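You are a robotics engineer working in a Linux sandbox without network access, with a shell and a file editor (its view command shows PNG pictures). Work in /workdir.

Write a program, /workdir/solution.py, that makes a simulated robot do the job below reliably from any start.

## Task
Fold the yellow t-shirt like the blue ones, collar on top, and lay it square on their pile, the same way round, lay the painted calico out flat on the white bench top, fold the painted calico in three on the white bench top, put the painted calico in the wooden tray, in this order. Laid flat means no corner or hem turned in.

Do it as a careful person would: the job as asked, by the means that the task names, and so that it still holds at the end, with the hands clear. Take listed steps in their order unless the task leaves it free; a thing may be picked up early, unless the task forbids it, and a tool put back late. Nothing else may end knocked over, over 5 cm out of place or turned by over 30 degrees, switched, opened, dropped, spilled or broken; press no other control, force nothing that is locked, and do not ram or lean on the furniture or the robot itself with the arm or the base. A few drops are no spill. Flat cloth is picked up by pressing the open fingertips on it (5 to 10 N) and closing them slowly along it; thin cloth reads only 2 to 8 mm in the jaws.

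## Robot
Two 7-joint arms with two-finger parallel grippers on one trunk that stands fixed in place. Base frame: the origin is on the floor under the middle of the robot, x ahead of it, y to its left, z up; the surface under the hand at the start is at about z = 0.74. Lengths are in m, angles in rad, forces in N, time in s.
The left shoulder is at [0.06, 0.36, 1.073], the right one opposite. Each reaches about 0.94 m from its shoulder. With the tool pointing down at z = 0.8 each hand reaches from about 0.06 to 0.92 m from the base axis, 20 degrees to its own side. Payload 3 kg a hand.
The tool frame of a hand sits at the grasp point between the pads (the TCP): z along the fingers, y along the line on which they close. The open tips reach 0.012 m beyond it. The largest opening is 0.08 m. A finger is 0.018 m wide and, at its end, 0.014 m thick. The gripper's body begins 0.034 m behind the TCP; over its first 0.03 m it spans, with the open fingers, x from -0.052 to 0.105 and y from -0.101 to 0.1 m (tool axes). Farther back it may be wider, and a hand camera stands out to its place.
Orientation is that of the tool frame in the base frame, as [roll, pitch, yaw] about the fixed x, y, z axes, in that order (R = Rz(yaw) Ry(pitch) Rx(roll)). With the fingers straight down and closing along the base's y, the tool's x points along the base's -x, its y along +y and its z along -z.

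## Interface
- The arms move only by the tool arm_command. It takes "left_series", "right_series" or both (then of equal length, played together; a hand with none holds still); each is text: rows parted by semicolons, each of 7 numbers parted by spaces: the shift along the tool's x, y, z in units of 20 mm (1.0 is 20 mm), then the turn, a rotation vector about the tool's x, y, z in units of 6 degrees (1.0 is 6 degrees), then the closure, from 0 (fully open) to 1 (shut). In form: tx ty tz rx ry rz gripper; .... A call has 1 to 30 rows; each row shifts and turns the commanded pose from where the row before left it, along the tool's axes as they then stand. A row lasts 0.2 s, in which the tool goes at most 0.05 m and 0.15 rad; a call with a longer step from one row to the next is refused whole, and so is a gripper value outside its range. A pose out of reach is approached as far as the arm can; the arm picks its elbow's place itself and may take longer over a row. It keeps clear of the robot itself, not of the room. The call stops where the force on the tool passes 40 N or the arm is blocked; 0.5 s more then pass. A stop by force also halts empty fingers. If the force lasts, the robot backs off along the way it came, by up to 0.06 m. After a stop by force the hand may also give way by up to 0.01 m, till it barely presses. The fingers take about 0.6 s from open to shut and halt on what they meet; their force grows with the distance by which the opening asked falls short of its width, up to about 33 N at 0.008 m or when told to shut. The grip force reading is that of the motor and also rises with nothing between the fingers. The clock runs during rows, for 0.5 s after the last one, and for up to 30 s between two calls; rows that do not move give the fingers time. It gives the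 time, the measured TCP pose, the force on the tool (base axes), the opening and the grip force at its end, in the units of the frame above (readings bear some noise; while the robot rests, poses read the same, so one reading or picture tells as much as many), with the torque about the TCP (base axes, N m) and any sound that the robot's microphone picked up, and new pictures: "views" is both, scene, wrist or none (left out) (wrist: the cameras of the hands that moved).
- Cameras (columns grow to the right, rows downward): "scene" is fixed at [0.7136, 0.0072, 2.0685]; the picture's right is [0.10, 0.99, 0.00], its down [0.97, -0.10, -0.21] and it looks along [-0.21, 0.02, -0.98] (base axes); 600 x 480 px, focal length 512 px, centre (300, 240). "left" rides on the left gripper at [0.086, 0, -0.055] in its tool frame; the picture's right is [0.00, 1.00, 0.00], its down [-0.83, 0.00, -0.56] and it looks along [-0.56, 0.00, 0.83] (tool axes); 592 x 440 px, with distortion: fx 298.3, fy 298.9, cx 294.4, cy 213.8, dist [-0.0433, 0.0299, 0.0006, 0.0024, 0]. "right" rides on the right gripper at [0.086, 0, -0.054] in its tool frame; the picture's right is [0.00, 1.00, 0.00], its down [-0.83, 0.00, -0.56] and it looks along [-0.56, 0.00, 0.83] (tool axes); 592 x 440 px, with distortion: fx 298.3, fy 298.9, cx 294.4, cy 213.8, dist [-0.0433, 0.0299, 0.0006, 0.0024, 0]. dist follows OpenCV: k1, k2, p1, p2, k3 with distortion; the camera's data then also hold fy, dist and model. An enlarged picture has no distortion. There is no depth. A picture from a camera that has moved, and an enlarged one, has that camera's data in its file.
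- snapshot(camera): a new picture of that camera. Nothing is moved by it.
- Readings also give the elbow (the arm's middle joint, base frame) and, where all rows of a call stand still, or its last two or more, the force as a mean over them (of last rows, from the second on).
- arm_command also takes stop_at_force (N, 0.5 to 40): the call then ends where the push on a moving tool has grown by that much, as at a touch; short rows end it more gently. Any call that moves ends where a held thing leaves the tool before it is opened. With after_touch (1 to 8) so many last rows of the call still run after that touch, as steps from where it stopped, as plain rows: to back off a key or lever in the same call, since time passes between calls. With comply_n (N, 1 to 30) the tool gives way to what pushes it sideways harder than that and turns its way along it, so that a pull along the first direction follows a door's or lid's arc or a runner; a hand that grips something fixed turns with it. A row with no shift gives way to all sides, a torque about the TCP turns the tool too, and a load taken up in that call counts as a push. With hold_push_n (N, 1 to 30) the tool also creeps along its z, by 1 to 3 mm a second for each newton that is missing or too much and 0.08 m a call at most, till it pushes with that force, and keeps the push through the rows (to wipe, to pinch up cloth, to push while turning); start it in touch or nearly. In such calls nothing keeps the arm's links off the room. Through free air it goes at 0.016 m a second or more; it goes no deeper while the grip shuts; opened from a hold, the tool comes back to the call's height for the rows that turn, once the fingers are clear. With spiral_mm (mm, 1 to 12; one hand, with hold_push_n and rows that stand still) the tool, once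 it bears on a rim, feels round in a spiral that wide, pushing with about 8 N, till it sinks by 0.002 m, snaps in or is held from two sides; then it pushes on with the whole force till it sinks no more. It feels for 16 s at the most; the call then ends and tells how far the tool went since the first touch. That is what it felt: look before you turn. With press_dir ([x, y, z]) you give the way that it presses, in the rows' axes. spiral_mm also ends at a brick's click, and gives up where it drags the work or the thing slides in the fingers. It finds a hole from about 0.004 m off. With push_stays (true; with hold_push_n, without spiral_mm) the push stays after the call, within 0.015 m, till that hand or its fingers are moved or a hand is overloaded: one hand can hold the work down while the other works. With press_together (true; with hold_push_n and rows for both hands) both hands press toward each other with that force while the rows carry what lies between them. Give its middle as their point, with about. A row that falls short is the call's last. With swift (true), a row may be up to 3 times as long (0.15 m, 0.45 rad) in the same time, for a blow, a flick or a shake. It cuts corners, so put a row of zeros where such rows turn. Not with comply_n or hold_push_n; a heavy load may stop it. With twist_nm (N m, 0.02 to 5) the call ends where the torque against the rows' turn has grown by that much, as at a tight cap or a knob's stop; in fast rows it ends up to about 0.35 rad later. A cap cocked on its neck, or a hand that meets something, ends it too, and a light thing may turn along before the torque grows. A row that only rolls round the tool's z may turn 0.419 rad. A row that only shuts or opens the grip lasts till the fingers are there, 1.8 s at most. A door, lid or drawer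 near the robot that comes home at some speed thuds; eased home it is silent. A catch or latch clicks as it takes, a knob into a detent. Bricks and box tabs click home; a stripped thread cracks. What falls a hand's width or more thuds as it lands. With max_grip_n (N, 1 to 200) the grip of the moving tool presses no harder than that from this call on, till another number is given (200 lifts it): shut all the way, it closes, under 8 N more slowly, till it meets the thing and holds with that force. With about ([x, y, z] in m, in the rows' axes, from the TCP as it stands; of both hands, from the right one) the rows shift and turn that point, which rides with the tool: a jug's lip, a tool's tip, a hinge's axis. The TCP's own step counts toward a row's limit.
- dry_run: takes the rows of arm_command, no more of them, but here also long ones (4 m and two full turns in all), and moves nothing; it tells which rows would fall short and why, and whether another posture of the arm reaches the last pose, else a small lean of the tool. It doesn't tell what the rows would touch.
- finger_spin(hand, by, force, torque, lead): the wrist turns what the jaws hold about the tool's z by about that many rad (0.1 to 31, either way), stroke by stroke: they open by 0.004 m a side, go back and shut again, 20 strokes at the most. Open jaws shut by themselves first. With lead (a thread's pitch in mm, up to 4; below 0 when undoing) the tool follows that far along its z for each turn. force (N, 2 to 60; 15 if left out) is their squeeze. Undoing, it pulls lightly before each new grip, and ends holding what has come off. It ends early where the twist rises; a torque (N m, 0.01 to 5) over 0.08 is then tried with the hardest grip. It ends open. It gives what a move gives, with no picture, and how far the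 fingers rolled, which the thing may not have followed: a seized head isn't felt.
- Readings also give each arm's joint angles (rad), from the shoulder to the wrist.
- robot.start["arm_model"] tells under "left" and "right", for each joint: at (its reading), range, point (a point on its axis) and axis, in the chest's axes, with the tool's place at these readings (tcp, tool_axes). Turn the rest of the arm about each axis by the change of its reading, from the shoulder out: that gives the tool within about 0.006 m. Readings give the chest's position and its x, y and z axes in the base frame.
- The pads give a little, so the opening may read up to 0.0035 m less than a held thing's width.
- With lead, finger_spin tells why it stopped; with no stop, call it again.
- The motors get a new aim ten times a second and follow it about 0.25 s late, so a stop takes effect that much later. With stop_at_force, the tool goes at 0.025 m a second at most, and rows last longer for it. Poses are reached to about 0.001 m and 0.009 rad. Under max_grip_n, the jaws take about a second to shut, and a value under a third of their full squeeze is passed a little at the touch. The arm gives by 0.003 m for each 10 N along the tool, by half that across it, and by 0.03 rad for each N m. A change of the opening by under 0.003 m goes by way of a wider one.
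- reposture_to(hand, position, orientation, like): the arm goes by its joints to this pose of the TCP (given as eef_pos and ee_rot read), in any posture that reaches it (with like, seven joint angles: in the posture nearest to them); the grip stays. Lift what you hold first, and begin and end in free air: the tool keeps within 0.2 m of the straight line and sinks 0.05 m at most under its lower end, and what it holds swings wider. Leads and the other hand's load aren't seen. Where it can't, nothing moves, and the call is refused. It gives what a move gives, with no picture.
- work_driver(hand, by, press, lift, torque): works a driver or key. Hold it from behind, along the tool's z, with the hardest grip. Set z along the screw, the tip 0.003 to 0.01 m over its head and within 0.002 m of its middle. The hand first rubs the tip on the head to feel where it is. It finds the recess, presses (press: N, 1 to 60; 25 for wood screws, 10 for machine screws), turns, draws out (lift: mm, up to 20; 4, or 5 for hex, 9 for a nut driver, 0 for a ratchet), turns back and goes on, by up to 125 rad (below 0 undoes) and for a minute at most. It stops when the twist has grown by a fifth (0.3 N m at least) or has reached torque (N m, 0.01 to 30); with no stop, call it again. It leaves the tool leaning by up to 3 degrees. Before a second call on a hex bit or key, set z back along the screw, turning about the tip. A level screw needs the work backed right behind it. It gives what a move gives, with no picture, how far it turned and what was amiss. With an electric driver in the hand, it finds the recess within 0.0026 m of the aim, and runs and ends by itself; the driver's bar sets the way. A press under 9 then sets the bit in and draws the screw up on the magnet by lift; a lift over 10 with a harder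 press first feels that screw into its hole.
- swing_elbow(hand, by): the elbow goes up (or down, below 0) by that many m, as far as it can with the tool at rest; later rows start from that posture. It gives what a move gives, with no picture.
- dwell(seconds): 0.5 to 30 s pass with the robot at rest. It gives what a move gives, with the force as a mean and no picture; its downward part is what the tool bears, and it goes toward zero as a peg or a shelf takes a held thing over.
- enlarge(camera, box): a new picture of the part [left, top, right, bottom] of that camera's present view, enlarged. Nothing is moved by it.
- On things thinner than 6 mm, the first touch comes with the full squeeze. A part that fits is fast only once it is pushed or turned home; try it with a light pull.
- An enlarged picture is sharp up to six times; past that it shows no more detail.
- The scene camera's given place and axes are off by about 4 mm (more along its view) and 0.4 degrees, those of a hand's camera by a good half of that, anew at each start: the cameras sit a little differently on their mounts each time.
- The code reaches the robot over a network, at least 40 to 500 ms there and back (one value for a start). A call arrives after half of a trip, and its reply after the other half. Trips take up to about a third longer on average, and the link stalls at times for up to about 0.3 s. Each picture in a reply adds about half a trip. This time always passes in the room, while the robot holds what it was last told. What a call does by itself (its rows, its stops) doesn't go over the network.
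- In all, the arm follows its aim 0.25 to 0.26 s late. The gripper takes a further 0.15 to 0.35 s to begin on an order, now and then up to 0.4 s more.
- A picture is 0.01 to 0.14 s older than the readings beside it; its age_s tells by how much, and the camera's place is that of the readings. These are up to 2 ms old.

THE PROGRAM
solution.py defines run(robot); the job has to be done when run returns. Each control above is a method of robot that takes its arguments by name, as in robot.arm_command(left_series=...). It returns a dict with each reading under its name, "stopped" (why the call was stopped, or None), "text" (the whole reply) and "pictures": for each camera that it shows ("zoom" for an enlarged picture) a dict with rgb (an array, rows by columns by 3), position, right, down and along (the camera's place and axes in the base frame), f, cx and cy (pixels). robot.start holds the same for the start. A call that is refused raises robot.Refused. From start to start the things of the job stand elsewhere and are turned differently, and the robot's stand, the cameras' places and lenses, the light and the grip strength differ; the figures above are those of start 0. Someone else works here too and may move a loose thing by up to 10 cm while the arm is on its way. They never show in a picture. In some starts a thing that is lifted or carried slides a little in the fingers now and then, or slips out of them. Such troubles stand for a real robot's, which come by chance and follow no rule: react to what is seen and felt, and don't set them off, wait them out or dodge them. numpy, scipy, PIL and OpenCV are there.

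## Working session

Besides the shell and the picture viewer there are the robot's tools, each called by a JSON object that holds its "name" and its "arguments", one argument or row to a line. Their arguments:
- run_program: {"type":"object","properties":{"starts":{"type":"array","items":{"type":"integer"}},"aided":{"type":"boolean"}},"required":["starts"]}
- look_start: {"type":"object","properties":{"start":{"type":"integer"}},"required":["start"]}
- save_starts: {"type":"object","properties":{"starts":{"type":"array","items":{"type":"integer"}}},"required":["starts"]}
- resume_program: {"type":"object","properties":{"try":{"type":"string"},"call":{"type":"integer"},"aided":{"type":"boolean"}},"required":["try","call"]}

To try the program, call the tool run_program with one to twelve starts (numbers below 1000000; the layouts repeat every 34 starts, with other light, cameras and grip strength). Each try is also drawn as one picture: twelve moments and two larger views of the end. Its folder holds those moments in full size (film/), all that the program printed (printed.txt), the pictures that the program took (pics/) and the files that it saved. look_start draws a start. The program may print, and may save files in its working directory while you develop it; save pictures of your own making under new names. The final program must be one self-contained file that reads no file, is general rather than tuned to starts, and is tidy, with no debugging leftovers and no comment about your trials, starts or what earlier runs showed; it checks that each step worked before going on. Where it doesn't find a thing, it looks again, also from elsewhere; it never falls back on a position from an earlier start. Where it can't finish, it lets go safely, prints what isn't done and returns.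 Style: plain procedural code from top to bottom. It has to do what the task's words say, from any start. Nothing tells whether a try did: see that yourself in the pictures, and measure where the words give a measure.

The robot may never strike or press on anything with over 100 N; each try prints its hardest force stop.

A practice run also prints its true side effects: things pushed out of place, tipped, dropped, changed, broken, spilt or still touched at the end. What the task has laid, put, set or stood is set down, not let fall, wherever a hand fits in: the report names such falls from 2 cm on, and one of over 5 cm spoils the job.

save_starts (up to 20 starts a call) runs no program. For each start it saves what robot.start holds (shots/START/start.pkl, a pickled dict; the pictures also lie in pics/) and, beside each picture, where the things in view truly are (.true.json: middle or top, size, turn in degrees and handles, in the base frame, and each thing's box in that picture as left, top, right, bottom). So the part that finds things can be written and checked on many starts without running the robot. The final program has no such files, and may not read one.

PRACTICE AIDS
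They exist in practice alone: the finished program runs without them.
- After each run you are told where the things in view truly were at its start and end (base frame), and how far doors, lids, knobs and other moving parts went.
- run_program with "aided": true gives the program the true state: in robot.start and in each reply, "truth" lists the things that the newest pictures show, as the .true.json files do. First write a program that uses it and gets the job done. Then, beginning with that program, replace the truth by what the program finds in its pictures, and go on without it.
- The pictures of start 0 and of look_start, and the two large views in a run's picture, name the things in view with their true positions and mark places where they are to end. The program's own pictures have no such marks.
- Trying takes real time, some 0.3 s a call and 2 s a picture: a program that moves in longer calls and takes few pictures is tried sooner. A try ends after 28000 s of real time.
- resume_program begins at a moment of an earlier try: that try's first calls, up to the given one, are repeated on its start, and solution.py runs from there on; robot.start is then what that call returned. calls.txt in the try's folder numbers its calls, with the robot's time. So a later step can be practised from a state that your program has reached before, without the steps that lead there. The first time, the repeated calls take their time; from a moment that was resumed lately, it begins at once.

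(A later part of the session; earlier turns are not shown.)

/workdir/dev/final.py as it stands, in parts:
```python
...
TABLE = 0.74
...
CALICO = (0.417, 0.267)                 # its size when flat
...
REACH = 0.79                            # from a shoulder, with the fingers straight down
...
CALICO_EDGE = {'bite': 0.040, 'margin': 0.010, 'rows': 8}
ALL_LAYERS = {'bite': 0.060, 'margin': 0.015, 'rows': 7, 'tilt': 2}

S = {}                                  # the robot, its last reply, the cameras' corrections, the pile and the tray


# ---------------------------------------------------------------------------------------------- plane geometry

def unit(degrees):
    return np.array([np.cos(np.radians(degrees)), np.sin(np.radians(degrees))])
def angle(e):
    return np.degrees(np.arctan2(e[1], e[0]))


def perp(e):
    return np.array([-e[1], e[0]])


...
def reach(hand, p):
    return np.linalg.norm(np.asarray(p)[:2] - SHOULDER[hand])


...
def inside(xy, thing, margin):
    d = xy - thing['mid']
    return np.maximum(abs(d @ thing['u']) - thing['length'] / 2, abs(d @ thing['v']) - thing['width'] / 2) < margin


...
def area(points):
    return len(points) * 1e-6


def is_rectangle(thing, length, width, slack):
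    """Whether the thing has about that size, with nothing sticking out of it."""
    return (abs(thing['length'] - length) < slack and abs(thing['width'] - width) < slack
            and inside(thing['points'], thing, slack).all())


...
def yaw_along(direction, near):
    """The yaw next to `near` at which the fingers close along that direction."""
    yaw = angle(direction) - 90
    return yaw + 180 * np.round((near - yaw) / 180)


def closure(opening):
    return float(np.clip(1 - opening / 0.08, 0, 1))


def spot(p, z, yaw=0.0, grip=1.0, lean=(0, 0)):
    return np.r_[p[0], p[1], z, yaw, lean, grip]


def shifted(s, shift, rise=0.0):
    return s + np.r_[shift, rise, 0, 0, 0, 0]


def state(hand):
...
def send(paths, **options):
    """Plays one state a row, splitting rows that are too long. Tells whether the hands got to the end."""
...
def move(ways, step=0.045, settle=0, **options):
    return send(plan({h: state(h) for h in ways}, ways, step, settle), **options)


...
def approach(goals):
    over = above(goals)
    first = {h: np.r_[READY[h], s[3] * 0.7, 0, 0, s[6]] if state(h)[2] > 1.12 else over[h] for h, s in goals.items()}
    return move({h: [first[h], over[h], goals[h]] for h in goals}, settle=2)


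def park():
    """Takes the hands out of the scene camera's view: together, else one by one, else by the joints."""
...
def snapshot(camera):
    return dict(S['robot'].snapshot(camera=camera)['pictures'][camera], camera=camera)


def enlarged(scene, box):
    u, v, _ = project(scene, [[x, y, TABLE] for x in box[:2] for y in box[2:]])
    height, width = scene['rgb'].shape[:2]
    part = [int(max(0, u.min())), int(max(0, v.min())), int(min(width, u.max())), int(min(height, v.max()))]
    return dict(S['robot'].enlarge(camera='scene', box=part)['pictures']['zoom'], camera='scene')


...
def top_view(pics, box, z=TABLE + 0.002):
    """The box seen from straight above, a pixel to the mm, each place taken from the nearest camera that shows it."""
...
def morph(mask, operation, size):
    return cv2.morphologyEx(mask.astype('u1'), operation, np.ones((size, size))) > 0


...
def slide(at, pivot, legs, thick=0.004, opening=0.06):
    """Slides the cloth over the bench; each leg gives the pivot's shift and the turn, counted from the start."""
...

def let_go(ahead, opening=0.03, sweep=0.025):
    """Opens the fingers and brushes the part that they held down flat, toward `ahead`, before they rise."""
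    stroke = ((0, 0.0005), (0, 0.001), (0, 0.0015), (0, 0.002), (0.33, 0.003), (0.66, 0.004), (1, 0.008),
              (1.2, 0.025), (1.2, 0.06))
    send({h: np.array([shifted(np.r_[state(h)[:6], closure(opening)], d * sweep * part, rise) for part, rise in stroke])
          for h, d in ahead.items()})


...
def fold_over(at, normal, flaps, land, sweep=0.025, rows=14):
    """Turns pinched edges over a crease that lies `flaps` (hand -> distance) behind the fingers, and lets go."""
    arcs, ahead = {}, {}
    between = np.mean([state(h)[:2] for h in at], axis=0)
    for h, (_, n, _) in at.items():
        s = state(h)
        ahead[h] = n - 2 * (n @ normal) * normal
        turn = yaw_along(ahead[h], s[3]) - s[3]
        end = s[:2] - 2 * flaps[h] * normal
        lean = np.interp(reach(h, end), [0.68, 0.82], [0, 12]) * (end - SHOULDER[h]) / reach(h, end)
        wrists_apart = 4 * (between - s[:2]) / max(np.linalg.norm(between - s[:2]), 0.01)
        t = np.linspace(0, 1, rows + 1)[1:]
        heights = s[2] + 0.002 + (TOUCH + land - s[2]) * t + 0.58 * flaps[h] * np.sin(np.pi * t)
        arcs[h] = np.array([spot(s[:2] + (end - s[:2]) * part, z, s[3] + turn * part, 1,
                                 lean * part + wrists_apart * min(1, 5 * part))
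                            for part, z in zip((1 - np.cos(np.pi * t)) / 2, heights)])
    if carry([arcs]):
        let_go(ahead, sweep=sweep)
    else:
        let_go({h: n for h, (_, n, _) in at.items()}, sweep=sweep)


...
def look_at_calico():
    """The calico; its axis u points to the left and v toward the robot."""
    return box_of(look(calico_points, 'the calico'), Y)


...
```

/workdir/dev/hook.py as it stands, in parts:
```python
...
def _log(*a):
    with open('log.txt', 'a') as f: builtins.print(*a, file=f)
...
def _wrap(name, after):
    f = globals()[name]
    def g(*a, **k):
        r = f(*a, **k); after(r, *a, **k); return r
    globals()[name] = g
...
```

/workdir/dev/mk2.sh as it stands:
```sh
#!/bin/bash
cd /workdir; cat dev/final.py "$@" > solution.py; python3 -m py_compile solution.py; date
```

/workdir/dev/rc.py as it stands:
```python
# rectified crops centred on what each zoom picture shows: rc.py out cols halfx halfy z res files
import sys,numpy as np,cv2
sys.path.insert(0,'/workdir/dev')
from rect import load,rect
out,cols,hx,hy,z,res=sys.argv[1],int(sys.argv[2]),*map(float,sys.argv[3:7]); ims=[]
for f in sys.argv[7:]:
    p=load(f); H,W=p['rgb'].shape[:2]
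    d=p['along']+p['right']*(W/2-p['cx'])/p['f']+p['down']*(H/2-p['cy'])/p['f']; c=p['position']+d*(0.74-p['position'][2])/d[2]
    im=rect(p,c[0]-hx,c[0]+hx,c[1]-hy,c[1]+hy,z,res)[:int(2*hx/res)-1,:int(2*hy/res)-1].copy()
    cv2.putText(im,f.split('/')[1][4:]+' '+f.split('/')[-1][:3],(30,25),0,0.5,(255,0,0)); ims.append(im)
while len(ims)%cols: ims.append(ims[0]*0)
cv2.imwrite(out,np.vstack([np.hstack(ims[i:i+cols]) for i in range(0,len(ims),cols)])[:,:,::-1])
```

```bash
cd /workdir; sed -n 680,970p dev/final.py; cat dev/x3.py; cat dev/hook.py; cat dev/x_common.py
```

```text
            flap = length / 2 + 0.006 - SHIRT_EDGE['bite']
            fold_over(at, -u, {h: flap for h in at}, 0.016, rows=18)
    raise RuntimeError('its hem could not be folded up')


def look_at_packet(length):
    packet = box_of(look(packet_points, 'the yellow shirt'), X)
    if not is_rectangle(packet, length / 2, S['pile']['width'], 0.045):
        raise RuntimeError('it has come out of its folds')
    return packet


def turn_packet(packet, length, lane):
    """Turns the packet half round, so that lifting it by its fold and draping it brings the collar on top, far end."""
    goal = np.array([0.48, lane])
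    shift = goal - packet['mid']
    slide({'right': (packet['mid'], -45)}, packet['mid'], [(shift, 0), (shift, 184 - angle(packet['u']))], 0.012, 0.08)
    if abs(state('right')[3] - 139 + angle(packet['u'])) > 30:
        raise RuntimeError('it could not be turned round')
    return look_at_packet(length)


def over_pile(hand, along, z):
    """The state of a hand that holds the shirt's fold over the pile; it leans where that helps its reach."""
    pile = S['pile']
    p = pile['mid'] + along * pile['u'] + (SIDE[hand] * 0.068 + 0.003) * pile['v']
    if hand == 'left':
        lean = (0, -np.interp(reach(hand, pile['mid'] + 0.123 * pile['u']), [0.7, 0.88], [8, 25]))
    else:
        lean = (-np.interp(reach(hand, p), [0.19, 0.38], [30, 0]), 0)
    return spot(p, z, yaw_along(pile['u'], -90 * SIDE[hand]), 1, lean)


def drape_on_pile(packet):
    """Lifts the pinched packet and lays it on the pile, collar end first. Tells whether it got there."""
    follow('pile', pile_points)
    far, near, u = 0.138, -0.072, S['pile']['u']
    lean = -over_pile('right', near, 1)[4]
    low = PILE_TOP + 0.026 + np.interp(lean, [10, 30], [0, 0.008])
    lift = peel(HANDS, packet['u'], 0.21)
    across = plan({h: lift[h][-1] for h in HANDS}, {h: [over_pile(h, far, 1.02)] for h in HANDS}, 0.03, 8)
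    down = {h: np.array([over_pile(h, far + (near - far) * t, low + 0.185 * (1 - t ** 1.25))
                         for t in np.linspace(0, 1, 18)]) for h in HANDS}
    if not carry([lift, across, down]):
        let_go({h: packet['u'] for h in HANDS})
        return False
    paths = {}
    for h in HANDS:
        s = np.r_[state(h)[:6], closure(0.035)]
        rows = [s] * 4
        for rise in (0.004, 0.008, 0.02, 0.05, 0.09):
            back = min(1, rise / 0.01)
            rows.append(shifted(s, -0.018 * back * u, rise))
            if h == 'right':        # its wrist has to keep off its shoulder
                rows[-1] += np.r_[0.02 * lean * rise * u, 0, 0, -min(6, 30 - lean) * back, 0, 0]
        paths[h] = np.array(rows)
    send(paths)
    return True


def fold_and_stack_shirt():
    shirt = look_at_shirt()
    half, keep = shirt['width'] / 2, S['pile']['width'] / 2 - 0.003
    sleeve = (farthest(shirt['points'], shirt['v']) - shirt['hem']) @ shirt['v']
    shirt = fold_left_side(shirt, half, keep)
    fold_right_side(shirt, sleeve, keep)

    calico_end = look(calico_points, 'the calico')[:, 1].max()
    lane = min(max(0.04, S['pile']['mid'][1] + 0.26, calico_end + keep + 0.01), 0.12)
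    packet, length = fold_hem_to_collar(lane)
    packet = turn_packet(packet, length, lane)

    for attempt in range(4):
        if pinch(end_pinches(packet, 1), attempt == 0, thick=0.012, **SHIRT_FOLD) and drape_on_pile(packet):
            break
        packet = look_at_packet(length)
    else:
        raise RuntimeError('the folded shirt could not be lifted')
    laid, pile = box_of(look(laid_packet_points, 'the yellow shirt'), S['pile']['u']), S['pile']
    square = np.linalg.norm(laid['mid'] - pile['mid']) < 0.04 and abs(angle(laid['u']) - angle(pile['u'])) < 15
    if not square or not is_rectangle(laid, length / 2, pile['width'], 0.05):
        raise RuntimeError("it doesn't lie square on the pile")


# ---------------------------------------------------------------------------------------------- the calico

def look_at_calico():
    """The calico; its axis u points to the left and v toward the robot."""
    return box_of(look(calico_points, 'the calico'), Y)


def free_span():
    """The y from and to which the bench is free between the pile and the tray."""
    return S['pile']['points'][:, 1].max(), S['tray']['points'][:, 1].min()


def work_place():
    """Where the flat calico's middle should lie: its right edge a hand's breadth from the pile, clear of the tray."""
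    right, left = free_span()
    y = min(max(0.05, right + 0.105 + CALICO[0] / 2), left - 0.02 - CALICO[0] / 2)
    return np.array([hem_line() + 0.045 + CALICO[1] / 2, y])


def is_flat(cloth):
    """Whether the calico has its full size and all four corners."""
    diagonals = [np.linalg.norm(corner(cloth, 1, j) - corner(cloth, -1, -j)) for j in (1, -1)]
    return (cloth['length'] > CALICO[0] - 0.011 and cloth['width'] > CALICO[1] - 0.014
            and area(cloth['points']) > 0.93 * CALICO[0] * CALICO[1] and min(diagonals) > np.hypot(*CALICO) - 0.025)


def slide_calico(cloth, goal):
    """Slides the calico round the pile to the goal. While the left hand can't reach it, the right one pulls it."""
    mid, u, v = cloth['mid'], cloth['u'], cloth['v']
    thick = 0.0 if is_flat(cloth) else 0.008
    turn, shift = 90 - angle(u), goal - mid
    at = {h: (mid + SIDE[h] * 0.11 * u + 0.04 * v, -90 * SIDE[h]) for h in HANDS}
    if reach('left', at['left'][0]) > REACH or mid[1] < -0.17:
        p = mid + 0.38 * cloth['length'] * u + 0.04 * v
        farthest_y = SHOULDER['right'][1] + np.sqrt(max(REACH ** 2 - (p[0] - SHOULDER['right'][0]) ** 2, 0))
        slide({'right': (p, 0)}, p, [(min(shift[1], farthest_y - p[1]) * Y, turn)], thick)
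    else:
        past_pile = max(free_span()[0] + 0.03 + cloth['length'] / 2 - mid[1], 0)
        slide(at, mid, [(past_pile * Y, turn), (shift, turn)], thick)


def stretch(cloth, edge):
    """Strokes the calico taut between the two corners of its near (1) or far (-1) edge."""
    at = {h: corner(cloth, SIDE[h], edge) - 0.03 * SIDE[h] * cloth['u'] - 0.045 * edge * cloth['v'] for h in HANDS}
    line = at['left'] - at['right']
    stroke = line * max((CALICO[0] - 0.048) / np.linalg.norm(line) - 1, 0.02) / 2
    yaw = {h: yaw_along(cloth['v'], -90 * SIDE[h]) for h in HANDS}
    places = {h: [(at[h] + SIDE[h] * stroke * t, yaw[h]) for t in np.linspace(0, 1, 9)] for h in HANDS}
    press_along({h: (at[h], yaw[h]) for h in HANDS}, places, 0.003, 0.03)


def hang_out(cloth, goal):
    """Lifts the calico by its near corners, so that it hangs open, and drapes it on the bench again."""
    at = {h: (corner(cloth, SIDE[h], 1) - 0.025 * SIDE[h] * cloth['u'], cloth['v'], -90 * SIDE[h]) for h in HANDS}
    if pinch(at, False, **CALICO_EDGE):
        half = min(CALICO[0] / 2 - 0.025, 0.56 * np.linalg.norm(at['left'][0] - at['right'][0]))
        lift = peel(HANDS, cloth['v'], CALICO[1] - 0.04)
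        way = [(goal + (0.15 - 0.245 * t) * X, TOUCH + 0.004 + 0.23 * (1 - t ** 1.2)) for t in np.linspace(0, 1, 18)]
        down = {h: np.array([spot(p + SIDE[h] * half * Y, z, -90 * SIDE[h]) for p, z in way]) for h in HANDS}
        top = {h: [shifted(down[h][0], (0, 0), 0.03)] for h in HANDS}
        across = plan({h: lift[h][-1] for h in HANDS}, top, 0.025, 4)
        carry([lift, across, down])
        let_go({h: -X for h in HANDS}, sweep=0.035)


def lay_calico_flat():
    remedies = ['stretch', 'hang out', 'stretch', 'hang out']
    for _ in range(12):
        cloth, goal = look_at_calico(), work_place()
        if np.linalg.norm(cloth['mid'] - goal) > 0.03 or abs(angle(cloth['u']) - 90) > 8:
            slide_calico(cloth, goal)
        elif is_flat(cloth):
            return cloth
        elif not remedies:
            break
        elif remedies.pop(0) == 'stretch':
            stretch(cloth, 1)
            stretch(look_at_calico(), -1)
        else:
            hang_out(cloth, goal)
    raise RuntimeError("it doesn't come to lie flat")


def fold_calico_end(cloth, end, flap, wary):
    """Folds the left (1) or right (-1) end over by `flap`, or first slides the calico to where both hands get at it."""
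    mid, u, n = cloth['mid'], cloth['u'], end * cloth['u']
    corners = {h: corner(cloth, end, -SIDE[h]) for h in HANDS}
    inset = min(0.017, ((corners['right'] - corners['left']) @ cloth['v'] - IN_LINE) / 2)
    at = {h: (corners[h] + SIDE[h] * inset * cloth['v'], n, 0) for h in HANDS}
    right, left = free_span()
    y = [p[1] for p in corners.values()]
    if end == 1:
        shift = -max(0, max(y) + 0.035 - left, 1.1 * (reach('right', at['right'][0] - 0.015 * n) - REACH))
    else:
        shift = max(0, right + 0.09 - min(y))
    if abs(shift) > 0.004:
        on_cloth = {h: (mid + SIDE[h] * 0.09 * u, -90 * SIDE[h]) for h in HANDS}
        slide(on_cloth, mid, [((shift - 0.01 * end) * Y, 0)], 0.002)
    elif pinch(at, wary, **CALICO_EDGE):
        crease = mid @ n + cloth['length'] / 2 - flap
        flaps = {h: at[h][0] @ n - crease - CALICO_EDGE['bite'] - 0.003 for h in at}
        fold_over(at, n, flaps, 0.006 if end == 1 else 0.004, sweep=0.035)


def fold_calico_in_three(cloth):
    third = cloth['length'] / 3
    for attempt in range(9):
        if cloth['length'] > 2.4 * third:
            cloth = cloth if is_flat(cloth) else lay_calico_flat()
            fold_calico_end(cloth, -1, third - 0.007, attempt == 0)
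        elif cloth['length'] > 1.4 * third:
            fold_calico_end(cloth, 1, cloth['length'] / 2 + 0.009, attempt == 1)
        elif is_rectangle(cloth, third, CALICO[1], 0.045):
            return cloth
        else:
            break
        cloth = look_at_calico()
    raise RuntimeError("its folds didn't come out right")


def over_tray(along, z, lean):
    """The left hand's state over the tray. It leans outward to keep off the wall, and inward near its own shoulder."""
    tray = S['tray']
    p = tray['mid'] + along * tray['u']
    lean -= np.interp(reach('left', p), [0.19, 0.36], [25, 0])
    return spot(p, z, yaw_along(tray['u'], -90), 1, lean * tray['u'])


def drape_in_tray(cloth, least_gap):
    """Lifts the pinched calico, if all its layers are in the fingers, and lays it in the tray. Tells whether it did."""
    follow('tray', tray_points)
    hang = cloth['width'] - ALL_LAYERS['bite']
    far = cloth['width'] / 2 - 0.002
    lift = peel(['left'], cloth['v'], hang)
    across = plan({'left': lift['left'][-1]}, {'left': [over_tray(far, TOUCH + hang + 0.07, 35)]}, 0.025, 7)
    down = {'left': np.array([over_tray(far - (hang + 0.008) * t, TOUCH + 0.011 + (hang + 0.012) * (1 - t),
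                                        35 * max(0, 1 - 2 * t)) for t in np.linspace(0, 1, 20)])}
    if gap('left') > least_gap and carry([lift, across, down]):
        let_go({'left': -S['tray']['u']}, sweep=0.035)
        return True
    let_go({'left': cloth['v']}, sweep=0.035)
    return False


def put_calico_in_tray(cloth):
    size = cloth['length'], cloth['width']
    for attempt in range(6):
        end = cloth['mid'] + cloth['width'] / 2 * cloth['v']
        if end[0] < hem_line() or reach('left', end) < 0.3:
            slide({'left': (cloth['mid'], 0)}, cloth['mid'], [(0.05 * X, 0)])
        elif pinch({'left': (end, cloth['v'], -90)}, attempt == 0, thick=0.003, **ALL_LAYERS):
            if drape_in_tray(cloth, 0.0034 if attempt < 3 else 0.0027):
                break
        cloth = look_at_calico()
        if not is_rectangle(cloth, *size, 0.045):
            raise RuntimeError('it has come out of its folds')
    else:
        raise RuntimeError('it could not be lifted')

    for attempt in range(3):
        points = look(tray_points, 'the tray', 0.06)
        tray = S['tray'] = box_of(points, S['tray']['u'])
        stowed = box_of(look(stowed_calico_points, 'the calico', 0.015), tray['u'])
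        if inside(stowed['points'], tray, -0.01).mean() > 0.995:
            return
        if attempt < 2:
            turn = angle(tray['u']) - angle(stowed['u'])
            slide({'left': (stowed['mid'], 0)}, stowed['mid'], [(tray['mid'] - stowed['mid'], turn)], 0.009)
    if inside(stowed['points'], tray, 0).mean() < 0.97:
        raise RuntimeError("it hangs over the tray's rim")


# ---------------------------------------------------------------------------------------------- the job

def let_go_safely():
    """Sets down whatever is in the fingers, opens them and takes the hands away."""
    full = [h for h in HANDS if holds(h)]
    if full:
        move({h: [np.r_[state(h)[:2], TOUCH + 0.01, state(h)[3:]]] for h in full}, step=0.02, stop_at_force=4)
        let_go({h: X for h in full}, sweep=0)
    park()


def run(robot):
    S.update(robot=robot, now=robot.start, grip={h: closure(robot.start[h + '_finger_gap']) for h in HANDS},
             warp=np.eye(2, 3), white={camera: np.array([0.09, 0.16]) for camera in HANDS + ('scene',)})
    steps = ['fold the yellow shirt and lay it on the pile', 'lay the calico flat', 'fold the calico in three',
             'put the calico in the tray']
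    try:
        calibrate_cameras()
        find_pile_and_tray()
        fold_and_stack_shirt()
        steps.pop(0)
        cloth = lay_calico_flat()
        steps.pop(0)
        cloth = fold_calico_in_three(cloth)
        steps.pop(0)
        put_calico_in_tray(cloth)
        print('Done.')
    except (RuntimeError, robot.Refused) as trouble:
        print(f'Not done: {steps[0]} ({trouble})', *steps[1:], sep='; ')
        let_go_safely()

def RR(opening, lift, sweep):
    return opening, [(0,lift*.25+.0005),(0,lift*.5+.001),(0,lift*.75+.0015),(0,lift+.002),(.25*sweep,lift+.002),(.5*sweep,lift+.002),(.75*sweep,lift+.002),(sweep,lift+.004),(1.1*sweep,.025),(1.1*sweep,.06)]
R0 = (0.03, [(0,-.0015),(0,-.001),(0,-.0005),(0,.0),(.0116,.001),(.023,.002),(.035,.006),(.042,.025),(.042,.06)])
STARTS = [4, 5, 6, 8, 11, 18, 0, 32, 20, 22, 27, 33]
A, B, C, F = (.003, RR(.03,.005,.055)), (.003, RR(.018,.005,.05)), (.003, RR(.03,.008,.055)), (.009, R0)
VV = [F, A, F, B, A, C, B, C, F, B, A, F]
_fold0, _letgo0 = fold_over, let_go
def fold_over(at, normal, flaps, land, sweep=0.025, rows=14):
    global let_go
    if land != 0.006: return _fold0(at, normal, flaps, land, sweep, rows)
    more, (opening, way) = S['V']
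    def let_go(ahead, sweep):
        base = {h: np.r_[state(h)[:2], TOUCH + land, state(h)[3:6], closure(opening)] for h in at}
        send({h: np.array([shifted(base[h], -normal * a, b) for a, b in way]) for h in at})
    _fold0(at, normal, {h: f + more - 0.009 for h, f in flaps.items()}, land, sweep, rows)
    let_go = _letgo0
def run(robot):
    S['V'] = VV[STARTS.index(start_id(robot))]; _log('variant', S['V'][0], S['V'][1][0], S['V'][1][1][4])
    setup(robot); toss_shirt()
    cloth = fold_calico_in_three(lay_calico_flat())
    for j, h in enumerate((0.017, 0.014, 0.011, None)):
        view = crop(cloth['mid'], f'folded{j}')
        P = view['xy'][morph(inside(view['xy'], cloth, -0.004) & (view['red'] < -0.15), cv2.MORPH_OPEN, 3)]
        _log('painted', j, round(area(P) * 1e4, 1))
        if area(P) < 2e-4 or h is None: break
        u, v = cloth['u'], cloth['v']
        p = (np.percentile(P @ u, 95) + 0.04) * u + np.mean(P @ v) * v
        s = spot(p, TABLE + 0.012 + h, yaw_along(v, -90), 0)
        approach({'left': shifted(s, (0, 0), 0.03)})
        move({'left': [s, shifted(s, -0.1 * u), shifted(s, -0.11 * u, 0.03)]}, step=0.012); _log('stroke', h)
        cloth = look_at_calico()
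    put_calico_in_tray(cloth)
    crop(S['tray']['mid'], 'tray')
    _log('end', _hands(), round(_time.time() - _t0))


# ---- development logging
import builtins, time as _time
_t0 = _time.time()
def _log(*a):
    with open('log.txt', 'a') as f: builtins.print(*a, file=f)
def _hands():
    r = S['now']
    return f"t{r['clock']:.0f} " + ' '.join(f"{h[0]}({r[h+'_eef_pos'][0]:.3f},{r[h+'_eef_pos'][1]:.3f},{r[h+'_eef_pos'][2]:.4f} g{r[h+'_finger_gap']*1000:.1f}/{r[h+'_grip_force']:.0f})" for h in HANDS if r[h+'_eef_pos'][2] < 1.2)
def _wrap(name, after):
    f = globals()[name]
    def g(*a, **k):
        r = f(*a, **k); after(r, *a, **k); return r
    globals()[name] = g
def _sent(r, *a, **k):
    for l in S['now']['text'].split('\n'):
        if '(row' in l and 'short' in l or 'would meet' in l: _log('!REACH', l[:5], l[l.find('(row'):][:110])
    if not r: _log('!SEND', str(S['now']['stopped'])[:90], _hands())
def _looked(r, f, *a, **k):
    try:
        b = box_of(r, Y if f is calico_points else long_axis(r, X) if f is tray_points else X)
        _log('look', f.__name__[:-7], f"({b['mid'][0]:.3f},{b['mid'][1]:.3f}) a{angle(b['u']):.1f} L{b['length']:.3f}/{np.ptp(r @ b['u']):.3f} W{b['width']:.3f}/{np.ptp(r @ b['v']):.3f} A{area(r):.4f}")
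    except Exception as e: _log('look', e)
_wrap('send', _sent); _wrap('look', _looked)
_wrap('pinch', lambda r, *a, **k: _log('pinch' if r else '!PINCH', _hands()))
_wrap('carry', lambda r, *a, **k: _log('carry' if r else '!CARRY', _hands()))
_wrap('edge_shift', lambda r, pic, *a, **k: _log('edge', pic['camera'][0], None if r is None else round(r * 1000)))
_wrap('press_along', lambda r, *a, **k: _log('press', _hands()))
_wrap('hand_survey', lambda r: _log('!HAND SURVEY'))
_wrap('follow', lambda r, key, f: _log('follow', np.round(S[key]['mid'], 3)))
_wrap('calibrate_cameras', lambda r: _log('warp', np.round(S['warp'].ravel(), 4), {k: np.round(v, 2).tolist() for k, v in S['white'].items()}))
_wrap('run', lambda r, robot: _log('end', _hands(), round(_time.time() - _t0)))

def setup(robot):
    S.update(robot=robot, now=robot.start, grip={h: closure(robot.start[h + '_finger_gap']) for h in HANDS},
             warp=np.eye(2, 3), white={camera: np.array([0.09, 0.16]) for camera in HANDS + ('scene',)})
    calibrate_cameras(); find_pile_and_tray()
def toss_shirt():
    P = shirt_points([snapshot('scene')], BENCH); m = P.mean(0)
    for k in range(3):
        if pinch({'left': (m + 0.02 * Y + 0.03 * X, Y, 0)}, False, 0.025, 0.025, 2): break
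    hy = min(S['tray']['mid'][1] + 0.04, 0.58)
    move({'left': [spot(m + 0.06 * Y, 1.08), spot((0.82, hy), 1.08, 0, 1, (15, 0)), spot((0.82, hy), 0.80, 0, 1, (15, 0)), spot((0.82, hy), 0.81, 0, 0, (15, 0))]}, settle=3)
def shot(cam, name):
    cv2.imwrite(name + '.jpg', snapshot(cam)['rgb'][:, :, ::-1])
def crop(mid, name, z=TABLE + 0.008):
    box = (mid[0] - 0.19, mid[0] + 0.19, mid[1] - 0.13, mid[1] + 0.13)
    pic = enlarged(snapshot('scene'), box)
    xy = np.dstack(np.meshgrid(np.arange(box[0], box[1], 0.001)[:379], np.arange(box[2], box[3], 0.001)[:259], indexing='ij'))
    u, v, _ = project(pic, np.dstack([xy @ S['warp'][:, :2].T + S['warp'][:, 2], np.full(xy.shape[:2], z)]))
    rgb = cv2.remap(np.ascontiguousarray(pic['rgb']), (u - 0.5).astype('f4'), (v - 0.5).astype('f4'), cv2.INTER_LINEAR)
    cv2.imwrite(name + '.png', rgb[::-1, ::-1, ::-1])
    return top_view([pic], box, z)
```

```bash
cd /workdir; ls shots | tr '\n' ' '; ls shots/1; ls runs/022_start5 runs/022_start5/pics | head -60; cat dev/sum.sh dev/tr.py dev/pick.py
```

```text
0 1 10 104 11 12 13 14 15 16 17 18 19 2 20 21 22 23 24 25 26 27 28 29 3 30 31 32 33 34 35 36 4 5 6 69 7 70 8 9 pics
start.pkl
runs/022_start5:
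calls.txt
film
film.png
folded0.png
log.txt
pics
printed.txt
solution.py
tray.png

runs/022_start5/pics:
000_left.json
000_left.png
000_right.json
000_right.png
000_scene.json
000_scene.png
002_left.json
002_left.png
003_right.json
003_right.png
006_scene.json
006_scene.png
007_zoom.json
007_zoom.png
008_scene.json
008_scene.png
009_zoom.json
009_zoom.png
010_scene.json
010_scene.png
011_zoom.json
011_zoom.png
012_scene.json
012_scene.png
014_left.json
014_left.png
023_scene.json
023_scene.png
024_zoom.json
024_zoom.png
032_scene.json
032_scene.png
033_zoom.json
033_zoom.png
040_scene.json
040_scene.png
041_zoom.json
041_zoom.png
044_left.json
044_left.png
045_right.json
045_right.png
054_scene.json
054_scene.png
055_zoom.json
055_zoom.png
058_left.json
058_left.png
#!/bin/bash
# sum.sh run starts : compact summary of hook logs
r=$1; shift
for s in "$@"; do f=runs/${r}_start$s/log.txt; echo "== $s $(grep variant $f | cut -c9- | tr -d "'{}:")"; grep -E '^!' $f | cut -c1-170
echo "  " $(grep -E '^pinch|^carry' $f | sed -E 's/\([-0-9.]+,[-0-9.]+,0.([0-9]+) g([0-9.]+)\/[0-9]+\)/\2/g; s/pinch t[0-9]+/|/; s/carry t[0-9]+/>/')
echo "  " $(grep -E 'look (pile|laid)' $f | cut -d' ' -f2-6)
echo "  " $(grep -E 'look (calico|stowed)' $f | tail -n +2 | cut -d' ' -f5-7 | sed -E 's/0\././g; s/$/ |/'); done
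import sys,re,numpy as np
for s in sys.argv[2:]:
    L=open(f'runs/{sys.argv[1]}_start{s}/log.txt').read().split('\n')
    def g(k,i=-1):
        l=[l for l in L if l.startswith('look '+k)][i]; return [float(x) for x in re.findall(r'-?\d+\.\d+',l)]
    def rel(a,b):
        t=np.radians(b[2]); d=np.array(a[:2])-b[:2]; return f"du {1000*(d@[np.cos(t),np.sin(t)]):5.0f} dv {1000*(d@[-np.sin(t),np.cos(t)]):5.0f} da {a[2]-b[2]:5.1f} L {a[3]:.3f}/{a[4]:.3f} W {a[5]:.3f}/{a[6]:.3f}"
    try: print(f'{s:>4} shirt',rel(g('laid'),g('pile')),'| calico',rel(g('stowed'),g('tray')))
    except IndexError: print(s,'incomplete')
# pick.py out run regex nth halfx halfy z res cols starts : rectified crops of the zoom that belongs to the nth matching look line
import sys,glob,subprocess,re
out,run,rx,nth,hx,hy,z,res,cols=sys.argv[1:10]; fs=[]
for s in sys.argv[10:]:
    d=f'runs/{run}_start{s}'; zs=sorted(glob.glob(d+'/pics/*zoom.png'))[1:]; ls=[l for l in open(d+'/log.txt') if l.startswith('look')]
    assert len(zs)==len(ls),(s,len(zs),len(ls))
    fs.append([z_ for z_,l in zip(zs,ls) if re.search(rx,l)][int(nth)])
subprocess.run(['python3','dev/rc.py',out,cols,hx,hy,z,res]+fs)
```

```bash
cd /workdir
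python3 - <<'E'
import cv2,glob,numpy as np
ims=[]
for s in range(34):
    f=sorted(glob.glob(f'shots/{s}/pics/*scene.png'))
    im=cv2.imread(f[0])[60:420,40:560]; im=cv2.resize(im,None,fx=.52,fy=.52,interpolation=cv2.INTER_AREA); cv2.putText(im,str(s),(3,16),0,.6,(0,0,255),2); ims.append(im)
ims+= [ims[0]*0]*2
cv2.imwrite('v1.png',np.vstack([np.hstack(ims[i:i+6]) for i in range(0,36,6)]))
E
```

```text
(no output)
```

View /workdir/v1.png

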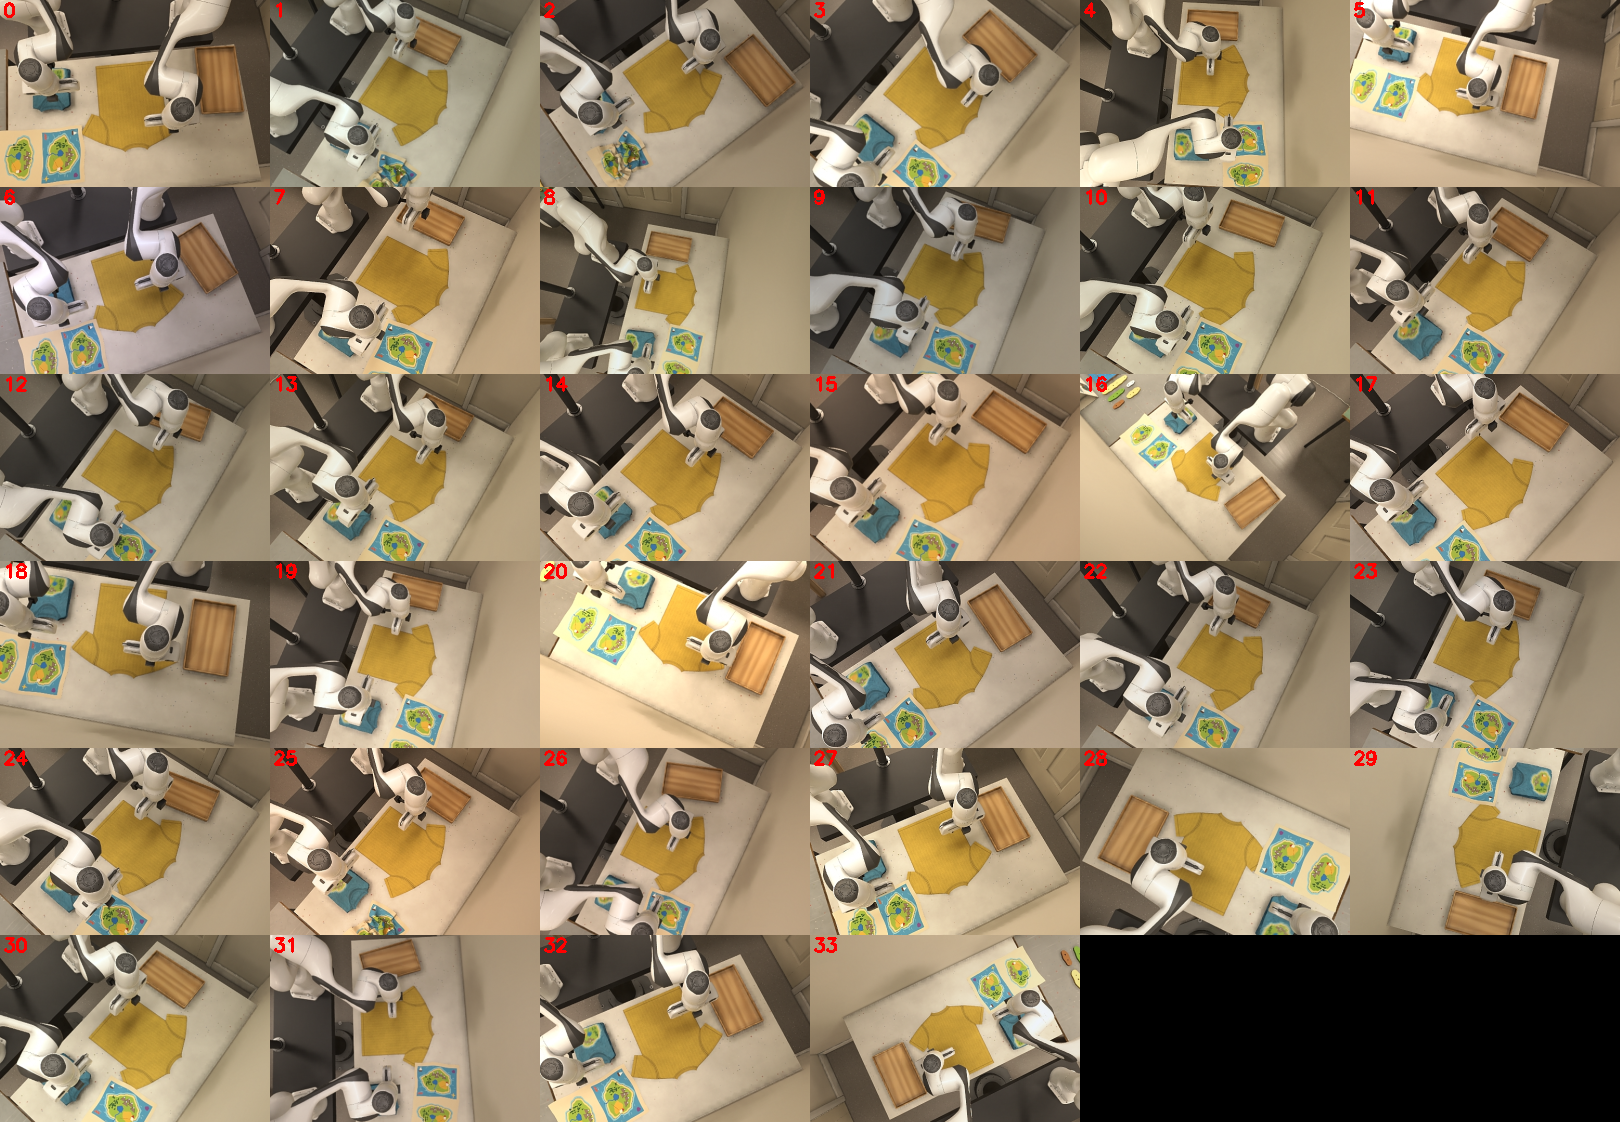

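```bash
cd /workdir; cp dev/final.py dev/final_022.py; python3 - <<'E'
p='dev/final.py'; s=open(p).read()
def rep(a,b,n=1):
    global s
    assert s.count(a)==n,(a,s.count(a)); s=s.replace(a,b)
rep('''ALL_LAYERS = {'bite': 0.060, 'margin': 0.015, 'rows': 7, 'tilt': 2}
''','''ALL_LAYERS = {'bite': 0.060, 'margin': 0.015, 'rows': 7, 'tilt': 2}

# Strokes of the opening fingers, a row each: the part of the sweep that is done, and the rise.
LOW_STROKE = ((0, 0.0005), (0, 0.001), (0, 0.0015), (0, 0.002), (0.33, 0.003), (0.66, 0.004), (1, 0.008),
              (1.2, 0.025), (1.2, 0.06))
HIGH_STROKE = ((0, 0.0005), (0, 0.003), (0, 0.0055), (0, 0.008), (0.25, 0.008), (0.5, 0.008), (0.75, 0.008),
               (1, 0.01), (1.1, 0.023), (1.1, 0.06))
''')
rep('''def let_go(ahead, opening=0.03, sweep=0.025):
    """Opens the fingers and brushes the part that they held down flat, toward `ahead`, before they rise."""
    stroke = ((0, 0.0005), (0, 0.001), (0, 0.0015), (0, 0.002), (0.33, 0.003), (0.66, 0.004), (1, 0.008),
              (1.2, 0.025), (1.2, 0.06))
    send({h: np.array([shifted(np.r_[state(h)[:6], closure(opening)], d * sweep * part, rise) for part, rise in stroke])
''','''def let_go(ahead, sweep=0.025, stroke=LOW_STROKE):
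    """Opens the fingers and brushes the part that they held down flat, toward `ahead`, before they rise."""
    send({h: np.array([shifted(np.r_[state(h)[:6], closure(0.03)], d * sweep * part, rise) for part, rise in stroke])
''')
rep('def fold_over(at, normal, flaps, land, sweep=0.025, rows=14):','def fold_over(at, normal, flaps, land, sweep=0.025, stroke=LOW_STROKE, rows=14):')
rep('''        let_go(ahead, sweep=sweep)
    else:
        let_go({h: n for h, (_, n, _) in at.items()}, sweep=sweep)''','''        let_go(ahead, sweep, stroke)
    else:
        let_go({h: n for h, (_, n, _) in at.items()})''')
rep('''        fold_over(at, n, flaps, 0.006 if end == 1 else 0.004, sweep=0.035)
''','''        if end == 1:        # the fingers have to clear the first crease, or they drag the whole packet along
            fold_over(at, n, flaps, 0.006, 0.055, HIGH_STROKE)
        else:
            fold_over(at, n, flaps, 0.004, 0.035)


def curled_edge(cloth, floor):
    """Where paint shows on the folded calico: there its top flap is turned back."""
    (x0, y0), (x1, y1) = cloth['points'].min(0) - 0.03, cloth['points'].max(0) + 0.03
    view = top_view([enlarged(snapshot('scene'), (x0, x1, y0, y1))], (x0, x1, y0, y1), floor + 0.008)
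    paint = morph(view['ok'] & inside(view['xy'], cloth, 0.015) & (view['red'] < -0.15), cv2.MORPH_OPEN, 3)
    return view['xy'][paint & ~inside(view['xy'], S['pile'], 0.02)]


def smooth_flap(cloth, toward, floor, limit=np.inf):
    """Strokes a turned-back edge of the top flap over again, no farther than `limit`. Tells whether it lies flat."""
    along = perp(toward)
    for height in (0.017, 0.014, 0.011, None):
        paint = curled_edge(cloth, floor)
        if area(paint) < 0.0002 or height is None:
            return area(paint) < 0.0002
        first = np.percentile(paint @ toward, 5) - 0.04
        places = [first * toward + (np.mean(paint @ along) + d) * along for d in np.linspace(-0.15, 0.15, 61)]
        easy = [p for p in places if 0.3 < reach('left', p) < REACH + 0.01] or places
        p = min(easy, key=lambda p: np.linalg.norm(p - places[30]))
        s = spot(p, floor + 0.012 + height, yaw_along(along, -90), 0)
        stroke = min(0.1, limit - first) * toward
        if approach({'left': shifted(s, (0, 0), 0.03)}):
            move({'left': [s, shifted(s, stroke), shifted(s, stroke, 0.03)]}, step=0.012)
        park()
''')
rep("cloth['length'] / 2 + 0.009, attempt == 1)","cloth['length'] / 2 + 0.003, attempt == 1)")
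rep('''        elif is_rectangle(cloth, third, CALICO[1], 0.045):
            return cloth
''','''        elif is_rectangle(cloth, third, CALICO[1], 0.045):
            smooth_flap(cloth, -cloth['u'], TABLE)
            return look_at_calico()
''')
rep('''        if inside(stowed['points'], tray, -0.01).mean() > 0.995:
            return
        if attempt < 2:
            turn = angle(tray['u']) - angle(stowed['u'])
            slide({'left': (stowed['mid'], 0)}, stowed['mid'], [(tray['mid'] - stowed['mid'], turn)], 0.009)
    if inside(stowed['points'], tray, 0).mean() < 0.97:
        raise RuntimeError("it hangs over the tray's rim")
''','''        if attempt == 2 or inside(stowed['points'], tray, -0.01).mean() > 0.995:
            break
        turn = angle(tray['u']) - angle(stowed['u'])
        slide({'left': (stowed['mid'], 0)}, stowed['mid'], [(tray['mid'] - stowed['mid'], turn)], 0.009)
    if inside(stowed['points'], tray, 0).mean() < 0.97:
        raise RuntimeError("it hangs over the tray's rim")
    if not smooth_flap(tray, -tray['v'], TABLE + 0.005, tray['width'] / 2 - 0.028 - tray['mid'] @ tray['v']):
        raise RuntimeError('it lies there, but an edge of it stays turned back')
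''')
open(p,'w').write(s)
E
cat >> dev/hook.py <<'E'
_wrap('curled_edge', lambda r, *a: _log('curl' if area(r) < 2e-4 else '!CURL', round(area(r) * 1e4, 1)))
E
bash dev/mk2.sh dev/hook.py; awk 'length>120' dev/final.py
python3 - <<'E'
import cv2,numpy as np
a=cv2.imread('/workdir/runs/022_start5/tray.png'); b=cv2.imread('/workdir/runs/022_start5/folded0.png')
cv2.imwrite('/workdir/v1.png',cv2.resize(np.hstack([a,b]),None,fx=2,fy=2))
E
ls runs/022_start5/pics | tail -12; cat runs/022_start5/log.txt | tail -12
```

```text
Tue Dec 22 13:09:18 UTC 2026
084_scene.json
084_scene.png
085_zoom.json
085_zoom.png
086_scene.json
086_scene.png
087_zoom.json
087_zoom.png
088_scene.json
088_scene.png
089_zoom.json
089_zoom.png
edge r 3
pinch t121 l(0.616,0.226,0.7539 g2.5/21) r(0.381,0.240,0.7538 g2.6/21)
carry t124 l(0.603,0.031,0.7595 g2.4/21) r(0.367,0.053,0.7592 g2.6/21)
look calico (0.489,0.063) a84.7 L0.140/0.145 W0.275/0.278 A0.0383
painted 0 0.0
edge l -7
pinch t146 l(0.383,0.071,0.7561 g12.3/20)
follow [0.462 0.476]
carry t160 l(0.377,0.475,0.7667 g6.3/11)
look tray (0.462,0.476) a0.0 L0.346/0.346 W0.207/0.207 A0.0721
look stowed_calico (0.454,0.469) a-5.1 L0.261/0.272 W0.130/0.138 A0.0309
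end t168  478
```

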